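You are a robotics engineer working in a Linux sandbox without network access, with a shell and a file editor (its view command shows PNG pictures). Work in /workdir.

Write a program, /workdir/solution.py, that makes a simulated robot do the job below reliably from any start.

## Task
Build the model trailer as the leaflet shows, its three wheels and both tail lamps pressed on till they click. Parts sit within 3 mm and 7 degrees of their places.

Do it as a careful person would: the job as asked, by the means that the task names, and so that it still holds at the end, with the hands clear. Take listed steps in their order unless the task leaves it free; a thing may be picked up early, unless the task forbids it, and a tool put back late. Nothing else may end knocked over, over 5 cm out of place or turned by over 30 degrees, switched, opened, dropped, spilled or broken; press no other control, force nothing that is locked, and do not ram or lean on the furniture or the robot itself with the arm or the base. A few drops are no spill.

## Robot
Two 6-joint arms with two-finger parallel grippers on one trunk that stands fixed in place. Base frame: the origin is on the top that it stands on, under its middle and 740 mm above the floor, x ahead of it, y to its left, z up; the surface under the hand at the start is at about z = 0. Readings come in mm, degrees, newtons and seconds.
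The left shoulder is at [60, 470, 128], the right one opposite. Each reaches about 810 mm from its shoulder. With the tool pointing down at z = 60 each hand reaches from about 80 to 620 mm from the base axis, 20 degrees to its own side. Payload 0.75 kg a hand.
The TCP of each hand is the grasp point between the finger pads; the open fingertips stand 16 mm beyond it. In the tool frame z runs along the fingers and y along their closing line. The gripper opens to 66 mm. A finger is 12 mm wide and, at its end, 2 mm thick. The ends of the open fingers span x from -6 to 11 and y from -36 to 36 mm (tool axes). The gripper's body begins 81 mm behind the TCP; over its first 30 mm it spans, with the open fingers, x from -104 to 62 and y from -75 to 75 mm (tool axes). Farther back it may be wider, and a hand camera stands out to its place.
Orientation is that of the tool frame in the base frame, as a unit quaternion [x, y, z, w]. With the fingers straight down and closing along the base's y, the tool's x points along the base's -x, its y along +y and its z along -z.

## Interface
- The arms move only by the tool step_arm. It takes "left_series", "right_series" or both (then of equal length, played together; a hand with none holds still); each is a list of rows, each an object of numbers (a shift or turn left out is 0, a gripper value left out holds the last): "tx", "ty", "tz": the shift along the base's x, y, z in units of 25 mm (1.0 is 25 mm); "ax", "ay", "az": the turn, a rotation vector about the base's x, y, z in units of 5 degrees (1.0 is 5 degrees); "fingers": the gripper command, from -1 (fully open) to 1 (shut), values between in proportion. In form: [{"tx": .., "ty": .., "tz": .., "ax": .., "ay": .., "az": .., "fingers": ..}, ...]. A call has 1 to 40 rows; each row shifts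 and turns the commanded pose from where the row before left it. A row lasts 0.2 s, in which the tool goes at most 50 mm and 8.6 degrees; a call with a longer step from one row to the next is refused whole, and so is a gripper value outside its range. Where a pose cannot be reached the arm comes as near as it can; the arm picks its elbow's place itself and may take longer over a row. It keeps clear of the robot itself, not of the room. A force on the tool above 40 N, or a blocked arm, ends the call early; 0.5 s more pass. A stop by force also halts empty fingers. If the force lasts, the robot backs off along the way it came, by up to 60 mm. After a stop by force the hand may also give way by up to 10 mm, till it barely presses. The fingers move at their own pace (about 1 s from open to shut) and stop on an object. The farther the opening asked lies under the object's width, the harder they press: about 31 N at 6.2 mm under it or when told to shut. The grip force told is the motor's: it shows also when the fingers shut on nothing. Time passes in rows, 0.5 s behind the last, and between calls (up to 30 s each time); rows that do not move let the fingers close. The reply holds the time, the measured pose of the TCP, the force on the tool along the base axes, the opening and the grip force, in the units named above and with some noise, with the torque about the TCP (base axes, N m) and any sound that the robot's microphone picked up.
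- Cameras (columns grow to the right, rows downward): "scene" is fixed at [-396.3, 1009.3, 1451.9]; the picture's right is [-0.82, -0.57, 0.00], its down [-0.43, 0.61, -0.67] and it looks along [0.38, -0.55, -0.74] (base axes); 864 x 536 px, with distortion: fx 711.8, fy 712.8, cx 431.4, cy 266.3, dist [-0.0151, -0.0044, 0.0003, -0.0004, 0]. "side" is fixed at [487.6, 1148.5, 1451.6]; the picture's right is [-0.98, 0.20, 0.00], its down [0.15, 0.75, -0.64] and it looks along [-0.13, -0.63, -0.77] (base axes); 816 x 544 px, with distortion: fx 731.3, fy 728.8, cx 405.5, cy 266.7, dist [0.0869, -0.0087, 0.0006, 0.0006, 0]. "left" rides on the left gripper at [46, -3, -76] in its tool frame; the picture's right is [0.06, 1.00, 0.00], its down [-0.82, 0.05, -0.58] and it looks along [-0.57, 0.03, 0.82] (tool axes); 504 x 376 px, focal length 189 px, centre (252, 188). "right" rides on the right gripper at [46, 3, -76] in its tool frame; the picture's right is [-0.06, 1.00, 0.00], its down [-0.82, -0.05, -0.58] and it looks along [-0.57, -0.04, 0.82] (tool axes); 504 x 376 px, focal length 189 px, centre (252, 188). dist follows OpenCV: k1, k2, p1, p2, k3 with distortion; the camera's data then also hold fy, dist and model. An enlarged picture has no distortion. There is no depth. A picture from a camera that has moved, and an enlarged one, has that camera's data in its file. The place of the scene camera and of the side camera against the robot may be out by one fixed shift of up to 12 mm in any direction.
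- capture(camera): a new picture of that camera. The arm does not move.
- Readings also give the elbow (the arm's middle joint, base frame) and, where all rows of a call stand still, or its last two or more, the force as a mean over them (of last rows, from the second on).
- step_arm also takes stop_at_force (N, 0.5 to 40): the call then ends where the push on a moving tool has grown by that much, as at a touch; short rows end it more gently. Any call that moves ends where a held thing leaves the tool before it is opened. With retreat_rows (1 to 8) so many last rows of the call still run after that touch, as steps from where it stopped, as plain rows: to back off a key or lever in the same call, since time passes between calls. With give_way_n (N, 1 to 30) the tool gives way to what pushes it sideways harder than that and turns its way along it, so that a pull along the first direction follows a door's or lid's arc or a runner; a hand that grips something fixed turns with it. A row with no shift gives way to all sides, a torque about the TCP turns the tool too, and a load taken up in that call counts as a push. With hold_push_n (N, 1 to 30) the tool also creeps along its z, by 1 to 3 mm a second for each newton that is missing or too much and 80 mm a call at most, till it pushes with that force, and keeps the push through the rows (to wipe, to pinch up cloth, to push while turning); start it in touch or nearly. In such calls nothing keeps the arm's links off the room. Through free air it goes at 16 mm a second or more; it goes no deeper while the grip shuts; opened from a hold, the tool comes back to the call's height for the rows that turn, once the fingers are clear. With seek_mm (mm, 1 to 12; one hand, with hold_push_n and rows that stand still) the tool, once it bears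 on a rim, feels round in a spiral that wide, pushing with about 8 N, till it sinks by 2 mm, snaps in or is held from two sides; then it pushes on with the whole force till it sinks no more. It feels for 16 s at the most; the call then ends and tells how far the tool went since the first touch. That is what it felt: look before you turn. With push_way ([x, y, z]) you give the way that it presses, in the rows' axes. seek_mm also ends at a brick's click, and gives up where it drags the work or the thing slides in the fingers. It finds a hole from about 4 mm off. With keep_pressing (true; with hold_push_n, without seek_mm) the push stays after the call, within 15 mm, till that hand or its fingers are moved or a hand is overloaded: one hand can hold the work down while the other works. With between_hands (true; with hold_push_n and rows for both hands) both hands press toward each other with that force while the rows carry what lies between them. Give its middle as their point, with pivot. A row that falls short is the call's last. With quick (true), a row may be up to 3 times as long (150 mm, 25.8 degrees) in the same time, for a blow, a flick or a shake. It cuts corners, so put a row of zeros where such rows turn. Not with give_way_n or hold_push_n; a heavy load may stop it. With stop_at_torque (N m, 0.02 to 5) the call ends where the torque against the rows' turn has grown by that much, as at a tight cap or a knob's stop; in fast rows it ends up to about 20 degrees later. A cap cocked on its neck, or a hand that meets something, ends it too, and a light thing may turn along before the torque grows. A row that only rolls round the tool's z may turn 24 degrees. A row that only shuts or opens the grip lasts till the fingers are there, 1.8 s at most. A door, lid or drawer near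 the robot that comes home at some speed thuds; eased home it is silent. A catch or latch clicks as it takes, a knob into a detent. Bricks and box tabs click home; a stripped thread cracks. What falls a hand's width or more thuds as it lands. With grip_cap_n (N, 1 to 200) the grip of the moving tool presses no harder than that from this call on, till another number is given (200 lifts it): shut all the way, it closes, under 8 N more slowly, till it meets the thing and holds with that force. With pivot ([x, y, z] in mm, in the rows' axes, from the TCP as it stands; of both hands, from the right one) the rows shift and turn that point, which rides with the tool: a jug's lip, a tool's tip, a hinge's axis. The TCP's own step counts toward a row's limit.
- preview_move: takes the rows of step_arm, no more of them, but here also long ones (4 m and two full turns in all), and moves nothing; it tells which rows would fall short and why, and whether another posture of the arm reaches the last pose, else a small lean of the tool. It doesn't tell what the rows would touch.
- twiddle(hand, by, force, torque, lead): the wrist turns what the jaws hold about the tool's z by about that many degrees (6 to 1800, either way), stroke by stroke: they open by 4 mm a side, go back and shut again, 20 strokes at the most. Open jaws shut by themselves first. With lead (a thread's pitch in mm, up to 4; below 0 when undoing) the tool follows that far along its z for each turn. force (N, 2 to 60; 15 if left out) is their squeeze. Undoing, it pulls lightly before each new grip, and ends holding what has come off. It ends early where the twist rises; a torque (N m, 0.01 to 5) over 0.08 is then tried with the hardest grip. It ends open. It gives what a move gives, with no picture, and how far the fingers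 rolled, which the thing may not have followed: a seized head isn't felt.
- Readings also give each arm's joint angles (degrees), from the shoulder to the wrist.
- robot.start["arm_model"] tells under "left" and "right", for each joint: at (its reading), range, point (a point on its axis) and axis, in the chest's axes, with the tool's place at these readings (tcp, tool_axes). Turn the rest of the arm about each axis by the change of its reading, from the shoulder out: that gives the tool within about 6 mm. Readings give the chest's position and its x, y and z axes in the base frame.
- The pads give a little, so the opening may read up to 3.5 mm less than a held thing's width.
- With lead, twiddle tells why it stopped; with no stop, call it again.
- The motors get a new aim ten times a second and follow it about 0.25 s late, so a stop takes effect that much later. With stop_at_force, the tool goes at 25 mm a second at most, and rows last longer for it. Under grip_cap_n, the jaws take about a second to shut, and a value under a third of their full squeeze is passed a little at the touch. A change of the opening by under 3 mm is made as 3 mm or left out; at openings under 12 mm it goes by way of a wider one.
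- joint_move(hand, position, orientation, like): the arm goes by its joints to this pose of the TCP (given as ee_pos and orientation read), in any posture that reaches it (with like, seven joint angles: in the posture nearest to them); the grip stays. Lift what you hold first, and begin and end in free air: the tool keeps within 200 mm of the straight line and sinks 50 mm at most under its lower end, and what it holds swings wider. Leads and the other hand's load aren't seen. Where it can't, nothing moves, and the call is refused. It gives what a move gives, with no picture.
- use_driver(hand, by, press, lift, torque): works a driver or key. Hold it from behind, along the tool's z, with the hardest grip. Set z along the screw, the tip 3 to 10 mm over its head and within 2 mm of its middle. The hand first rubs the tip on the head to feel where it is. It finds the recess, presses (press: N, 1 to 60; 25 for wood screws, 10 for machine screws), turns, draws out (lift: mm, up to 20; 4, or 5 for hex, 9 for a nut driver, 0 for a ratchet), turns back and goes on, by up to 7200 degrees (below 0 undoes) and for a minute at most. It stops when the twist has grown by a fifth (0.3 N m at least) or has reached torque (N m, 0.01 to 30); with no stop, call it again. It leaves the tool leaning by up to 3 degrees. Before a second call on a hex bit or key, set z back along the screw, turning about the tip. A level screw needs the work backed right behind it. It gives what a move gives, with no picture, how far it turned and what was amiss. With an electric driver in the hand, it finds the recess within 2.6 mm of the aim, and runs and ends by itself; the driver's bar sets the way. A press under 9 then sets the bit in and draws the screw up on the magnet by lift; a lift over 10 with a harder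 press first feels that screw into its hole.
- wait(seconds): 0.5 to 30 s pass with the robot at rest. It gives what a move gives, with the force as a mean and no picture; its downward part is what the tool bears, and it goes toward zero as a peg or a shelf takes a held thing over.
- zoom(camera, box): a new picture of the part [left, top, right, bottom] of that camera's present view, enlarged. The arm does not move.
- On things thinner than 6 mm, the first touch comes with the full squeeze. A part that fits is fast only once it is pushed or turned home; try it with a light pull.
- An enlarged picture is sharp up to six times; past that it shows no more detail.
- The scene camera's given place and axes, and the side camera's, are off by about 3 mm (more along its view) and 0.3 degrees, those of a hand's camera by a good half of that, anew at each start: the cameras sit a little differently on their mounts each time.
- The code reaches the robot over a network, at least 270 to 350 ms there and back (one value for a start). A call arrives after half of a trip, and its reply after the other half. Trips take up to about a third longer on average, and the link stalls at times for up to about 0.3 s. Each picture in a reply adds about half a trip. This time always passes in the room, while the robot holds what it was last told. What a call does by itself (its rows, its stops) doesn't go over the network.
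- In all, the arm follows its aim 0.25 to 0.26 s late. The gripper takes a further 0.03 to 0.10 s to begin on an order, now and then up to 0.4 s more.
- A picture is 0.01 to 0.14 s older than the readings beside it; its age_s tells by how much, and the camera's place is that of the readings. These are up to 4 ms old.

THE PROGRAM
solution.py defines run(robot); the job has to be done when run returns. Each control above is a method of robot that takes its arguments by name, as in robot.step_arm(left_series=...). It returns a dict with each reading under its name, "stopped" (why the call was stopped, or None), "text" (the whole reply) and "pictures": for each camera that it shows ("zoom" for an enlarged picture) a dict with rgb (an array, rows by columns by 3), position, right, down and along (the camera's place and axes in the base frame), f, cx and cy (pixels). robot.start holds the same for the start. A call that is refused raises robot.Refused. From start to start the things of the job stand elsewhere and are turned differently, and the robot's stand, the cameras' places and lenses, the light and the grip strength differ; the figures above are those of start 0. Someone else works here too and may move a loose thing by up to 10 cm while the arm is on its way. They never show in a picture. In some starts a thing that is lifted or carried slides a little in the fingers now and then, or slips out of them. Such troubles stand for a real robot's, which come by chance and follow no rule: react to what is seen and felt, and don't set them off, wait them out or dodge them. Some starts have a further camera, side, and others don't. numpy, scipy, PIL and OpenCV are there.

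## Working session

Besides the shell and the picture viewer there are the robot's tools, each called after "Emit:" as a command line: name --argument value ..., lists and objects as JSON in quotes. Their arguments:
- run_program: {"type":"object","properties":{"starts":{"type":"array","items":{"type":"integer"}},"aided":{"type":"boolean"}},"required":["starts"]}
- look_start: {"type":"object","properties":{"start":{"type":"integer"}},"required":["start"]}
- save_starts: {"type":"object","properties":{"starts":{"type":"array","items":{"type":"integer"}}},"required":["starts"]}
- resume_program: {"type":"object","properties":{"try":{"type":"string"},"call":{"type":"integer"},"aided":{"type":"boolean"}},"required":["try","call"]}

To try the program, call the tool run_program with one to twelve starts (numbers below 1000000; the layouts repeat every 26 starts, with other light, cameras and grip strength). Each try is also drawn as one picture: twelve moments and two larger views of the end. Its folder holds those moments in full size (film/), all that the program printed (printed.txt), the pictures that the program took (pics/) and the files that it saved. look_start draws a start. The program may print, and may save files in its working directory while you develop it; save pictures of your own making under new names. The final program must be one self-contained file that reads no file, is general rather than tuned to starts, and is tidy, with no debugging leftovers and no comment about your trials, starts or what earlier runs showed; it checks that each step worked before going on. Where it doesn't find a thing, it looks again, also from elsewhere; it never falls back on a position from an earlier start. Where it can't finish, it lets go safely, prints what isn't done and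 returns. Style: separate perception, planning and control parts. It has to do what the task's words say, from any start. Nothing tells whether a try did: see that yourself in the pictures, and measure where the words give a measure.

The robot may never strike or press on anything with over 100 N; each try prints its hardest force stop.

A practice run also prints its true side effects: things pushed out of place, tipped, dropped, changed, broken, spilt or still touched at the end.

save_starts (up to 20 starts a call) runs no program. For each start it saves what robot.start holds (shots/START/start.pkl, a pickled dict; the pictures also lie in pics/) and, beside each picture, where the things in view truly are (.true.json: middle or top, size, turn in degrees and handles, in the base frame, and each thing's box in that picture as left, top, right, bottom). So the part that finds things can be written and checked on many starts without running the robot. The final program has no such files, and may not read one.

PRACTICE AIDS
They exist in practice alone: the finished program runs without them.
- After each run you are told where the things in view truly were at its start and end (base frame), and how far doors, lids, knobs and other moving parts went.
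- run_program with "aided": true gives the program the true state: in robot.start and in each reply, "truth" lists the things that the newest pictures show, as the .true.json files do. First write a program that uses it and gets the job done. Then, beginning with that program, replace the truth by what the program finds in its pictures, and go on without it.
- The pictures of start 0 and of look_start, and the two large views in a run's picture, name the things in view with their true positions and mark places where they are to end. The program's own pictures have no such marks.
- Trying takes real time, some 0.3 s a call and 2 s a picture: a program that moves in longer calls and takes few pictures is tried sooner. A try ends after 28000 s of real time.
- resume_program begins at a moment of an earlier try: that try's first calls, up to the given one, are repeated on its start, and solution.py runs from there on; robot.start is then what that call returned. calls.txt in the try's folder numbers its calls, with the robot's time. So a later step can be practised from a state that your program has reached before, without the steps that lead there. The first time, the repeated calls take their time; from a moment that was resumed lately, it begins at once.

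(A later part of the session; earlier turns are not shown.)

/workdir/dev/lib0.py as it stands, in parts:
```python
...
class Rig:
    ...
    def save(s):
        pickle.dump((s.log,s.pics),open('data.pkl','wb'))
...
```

```bash
cd /workdir && ls runs/033_start20 runs/033_start20/film && head -c 600 runs/033_start20/calls.txt && for s in 20 21 22 23 24 25 209 212 215 218 221 224; do echo $s $(grep -ci click runs/033_start$s/calls.txt) $(grep -ci "thud" runs/033_start$s/calls.txt); done
```

```text
runs/033_start20:
calls.txt
film
film.png
pics
printed.txt
solution.py

runs/033_start20/film:
00_0s.png
01_52s.png
02_113s.png
03_164s.png
04_277s.png
05_391s.png
06_604s.png
07_844s.png
08_1040s.png
09_1218s.png
10_1511s.png
11_1708s.png
1 1.0 s joint_move
2 2.2 s step_arm
3 3.3 s joint_move
4 5.2 s step_arm
5 7.5 s step_arm
6 9.1 s step_arm
7 9.5 s zoom
8 11.3 s step_arm
9 11.6 s zoom
10 15.4 s step_arm
11 15.7 s zoom
12 28.1 s step_arm
13 28.4 s zoom
14 32.4 s step_arm
15 32.8 s zoom
16 36.7 s step_arm
17 37.0 s zoom
18 44.6 s step_arm
19 44.9 s zoom
20 48.5 s step_arm
21 48.8 s zoom
22 52.4 s step_arm
23 52.7 s zoom
24 58.4 s step_arm
25 58.7 s zoom
26 62.3 s step_arm
27 64.0 s step_arm
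28 64.3 s zoom
29 66.2 s step_arm
30 66.5 s zoom
31 70.3 s step_arm
32 70.6 s zoom
33 74.1 s step_arm
34 74.4 s zoom
35 78.5 s step_arm
36 20 0 0
21 0 0
22 0 0
23 0 0
24 0 0
25 0 0
209 0 0
212 0 0
215 0 0
218 0 0
221 0 0
224 0 0
```

View /workdir/runs/033_start22/film.png

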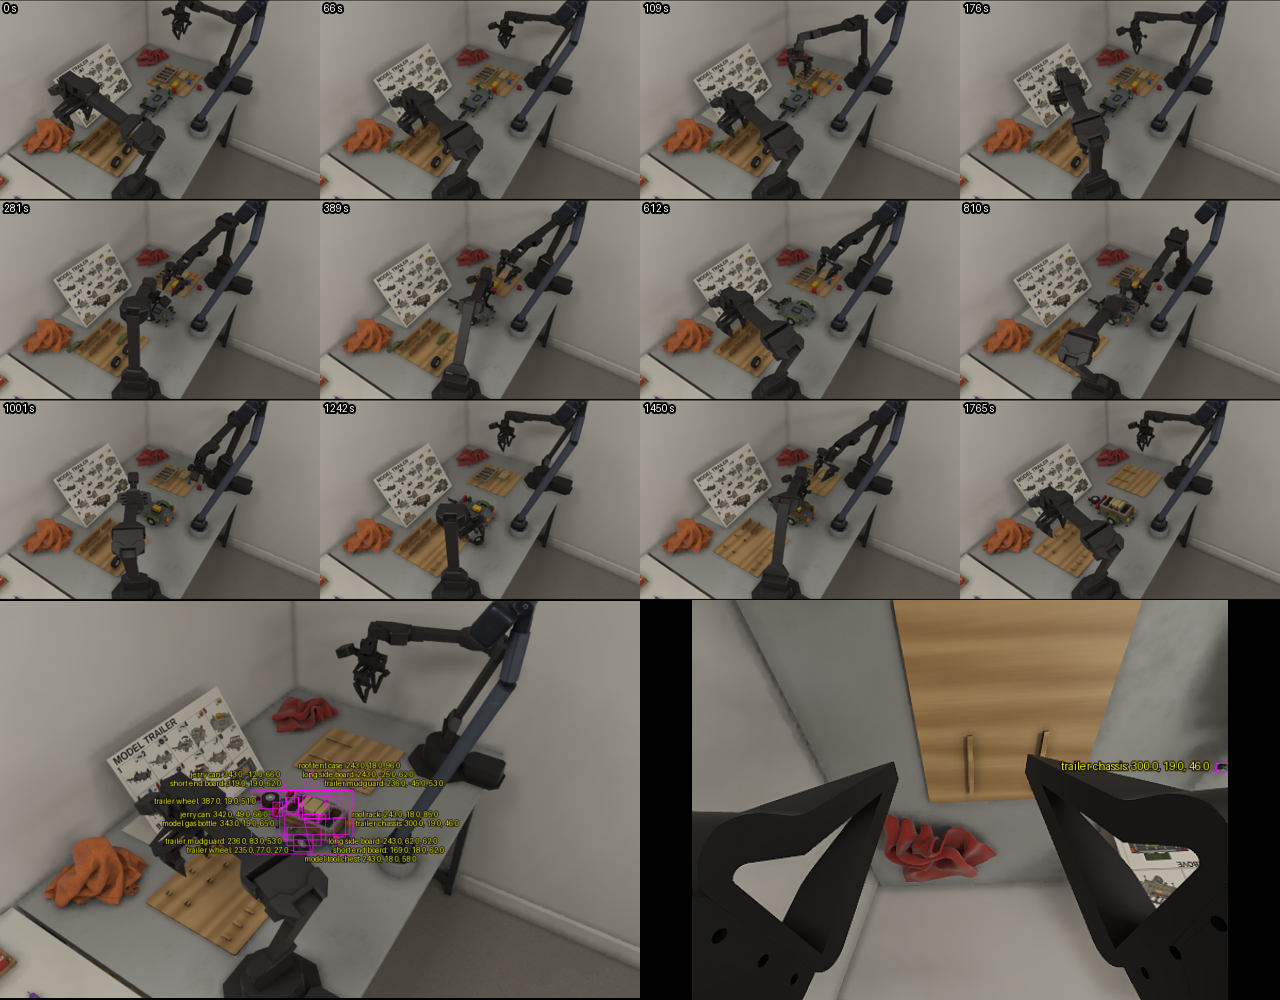

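```bash
cd /workdir && ls runs/033_start20/pics | wc -l; ls runs/033_start20/pics | sort -V | tail -10; python - <<'E'
import glob,re
from PIL import Image, ImageDraw
S=[20,21,22,23,24,25,209,212,215,218,221,224]
for name,k in (('a',-1),('b',-3)):
    out=Image.new('RGB',(4*480,3*360))
    for i,s in enumerate(S):
        fs=sorted(glob.glob(f'runs/033_start{s}/pics/*.png')+glob.glob(f'runs/033_start{s}/pics/*.jpg'),key=lambda f:int(re.search(r'pics/(\d+)',f).group(1)))
        im=Image.open(fs[k]).convert('RGB'); im.thumbnail((480,360))
        ImageDraw.Draw(im).text((4,4),f'{s} {fs[k].split("/")[-1]}',fill=(255,255,0))
        out.paste(im,(i%4*480,i//4*360))
    out.save(f'/tmp/end_{name}.png')
E
```

```text
1264
1128_zoom.json
1128_zoom.png
1129_zoom.json
1129_zoom.png
1130_zoom.json
1130_zoom.png
1131_zoom.json
1131_zoom.png
1132_zoom.json
1132_zoom.png
```

View /tmp/end_a.png

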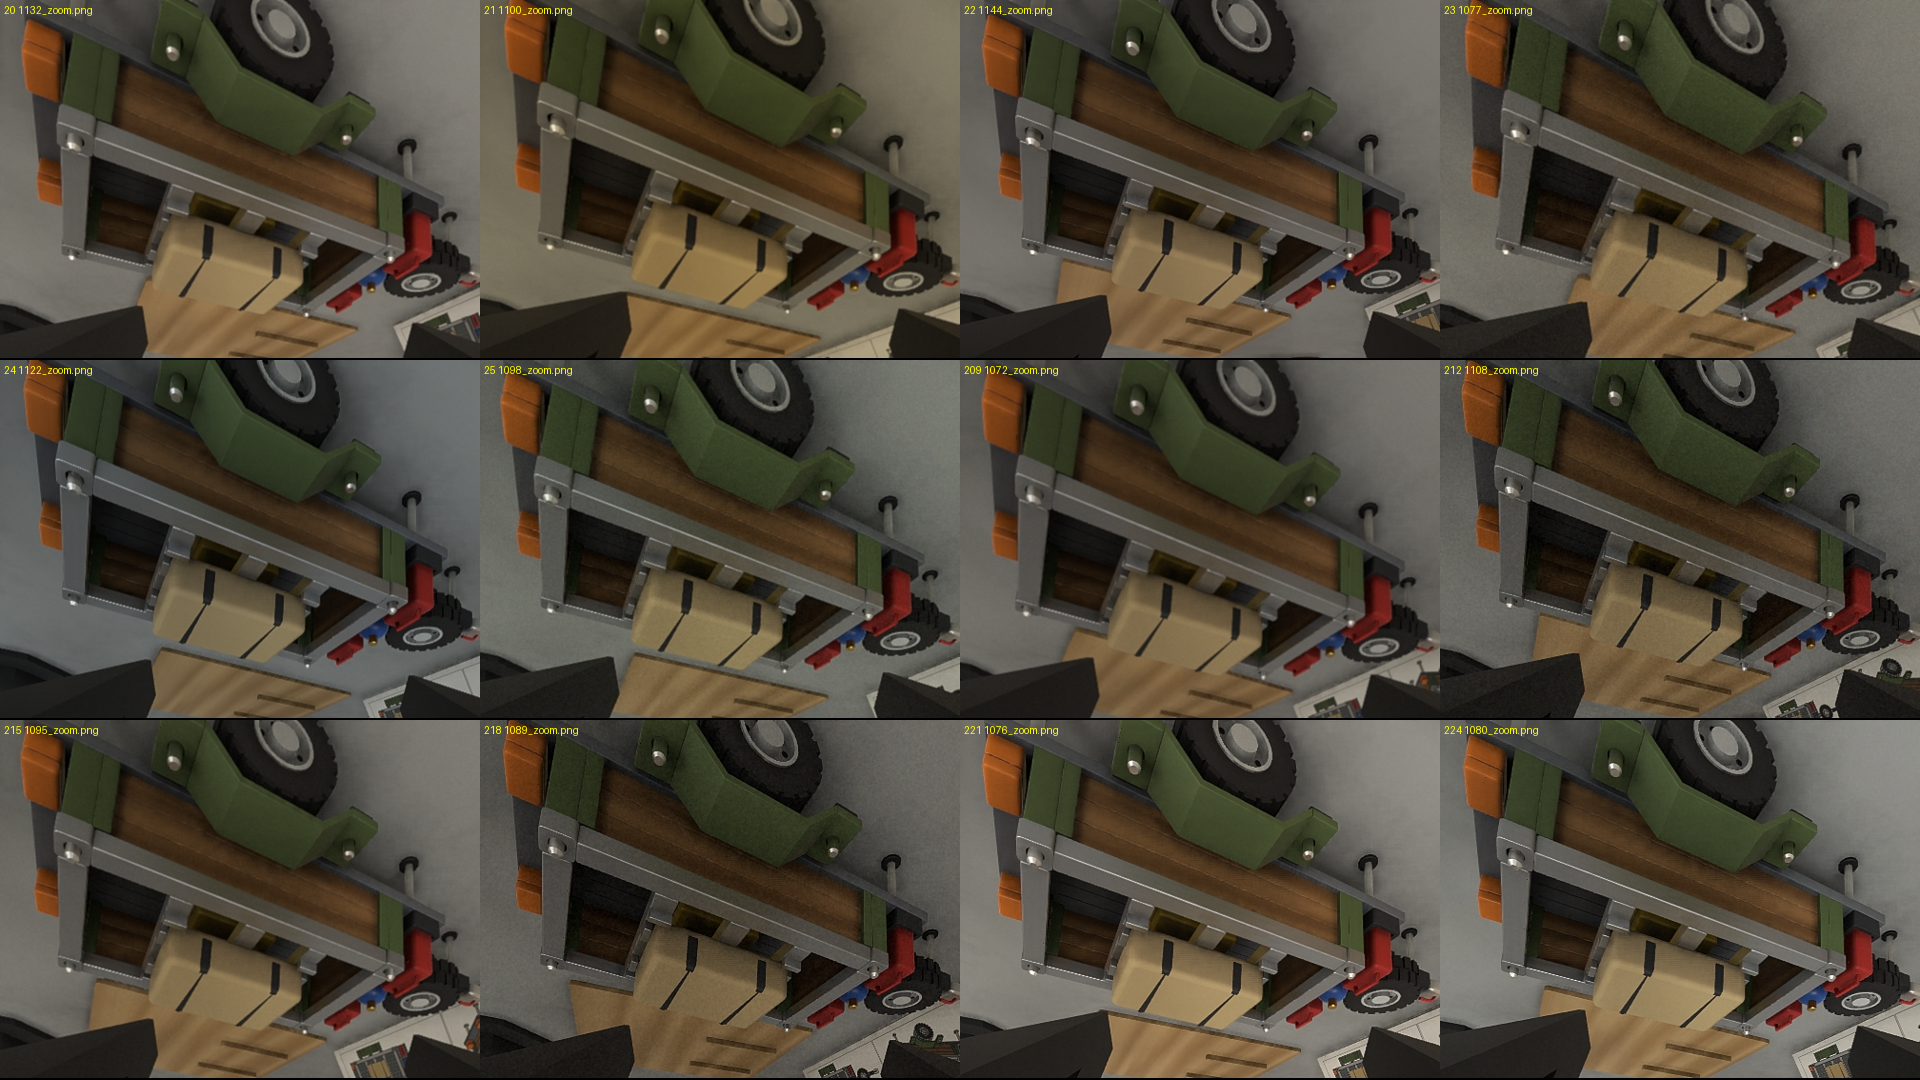

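View /tmp/end_b.png

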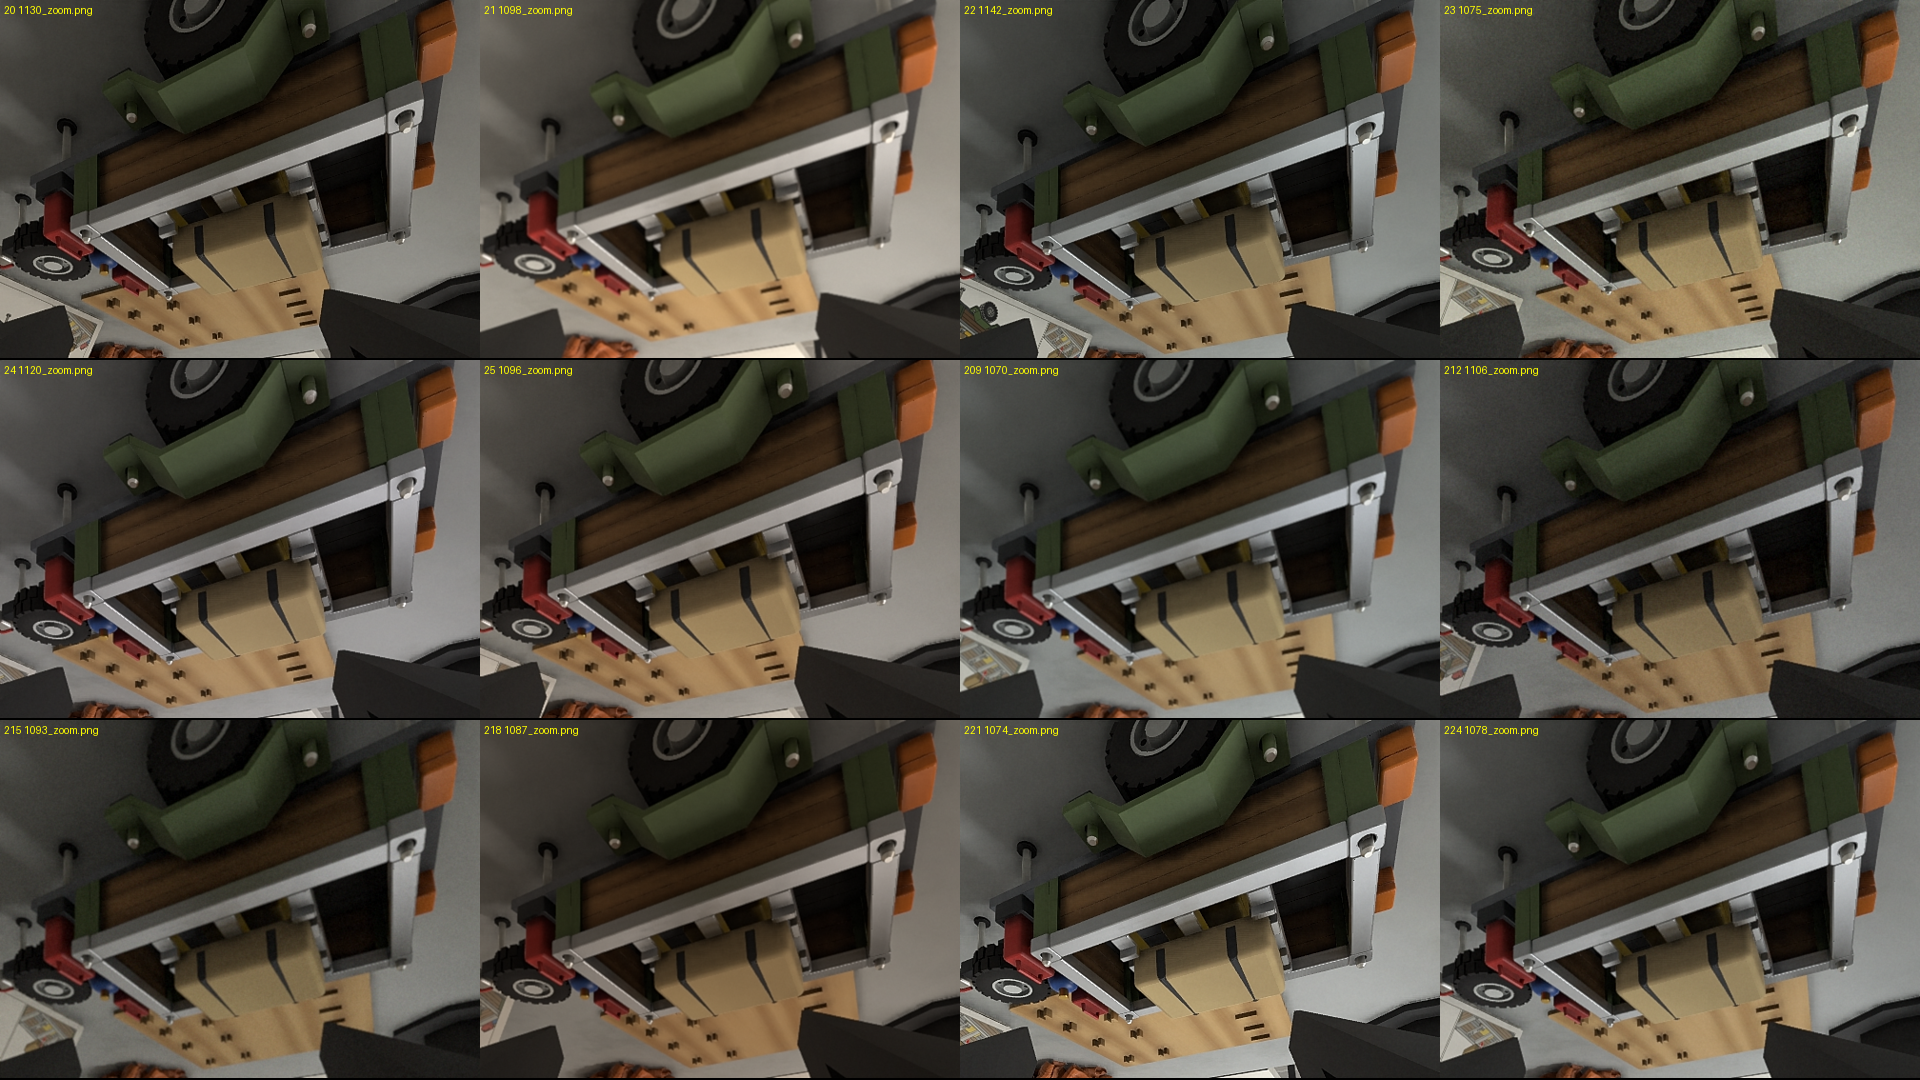

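```bash
cd /workdir && cmp solution.py runs/033_start20/solution.py && echo same-as-tested; cat runs/033_start*/printed.txt | sort | uniq -c; tail -45 solution.py
```

```text
same-as-tested
     12 The trailer is built.
      1 Trying again: the jerry can lies otherwise than it seemed.
      1 Trying again: the tail lamp is not where it was seen.
def prepare(scene):
    """Gets to know the arms, the room and the parts."""
    for step in (calibrate_arms, find_stand, survey):
        for tries_left in (2, 1, 0):
            try:
                step(scene)
                break
            except FAULTS:
                if not tries_left:
                    raise


def build(scene):
    """Goes through the leaflet, and back to any step whose parts have come off again."""
    for _ in range(len(LEAFLET) + PATIENCE):
        steps = [seats for seats in LEAFLET if not all(is_done(scene, seat) for seat in seats)]
        if not steps:
            return
        if do_step(scene, steps[0]) or len(steps) == 1:
            with contextlib.suppress(*FAULTS):
                review(scene)


def stand_clear(scene):
    """Sets down whatever is still held, and takes both hands away."""
    for _ in range(3):
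        with contextlib.suppress(*FAULTS):
            free_hands(scene)
            for arm in scene.arms:
                if arm.held:
                    put_away(scene, arm)
                park(arm)
            return


def run(robot):
    scene = Scene(Rig(robot))
    try:
        prepare(scene)
        build(scene)
    except FAULTS as trouble:
        print(f"Giving up: {trouble}.")
    stand_clear(scene)
    undone = [seat.name for seat in SEATS if not is_done(scene, seat)]
    print(f"Not done: {', '.join(undone)}." if undone else "The trailer is built.")
```

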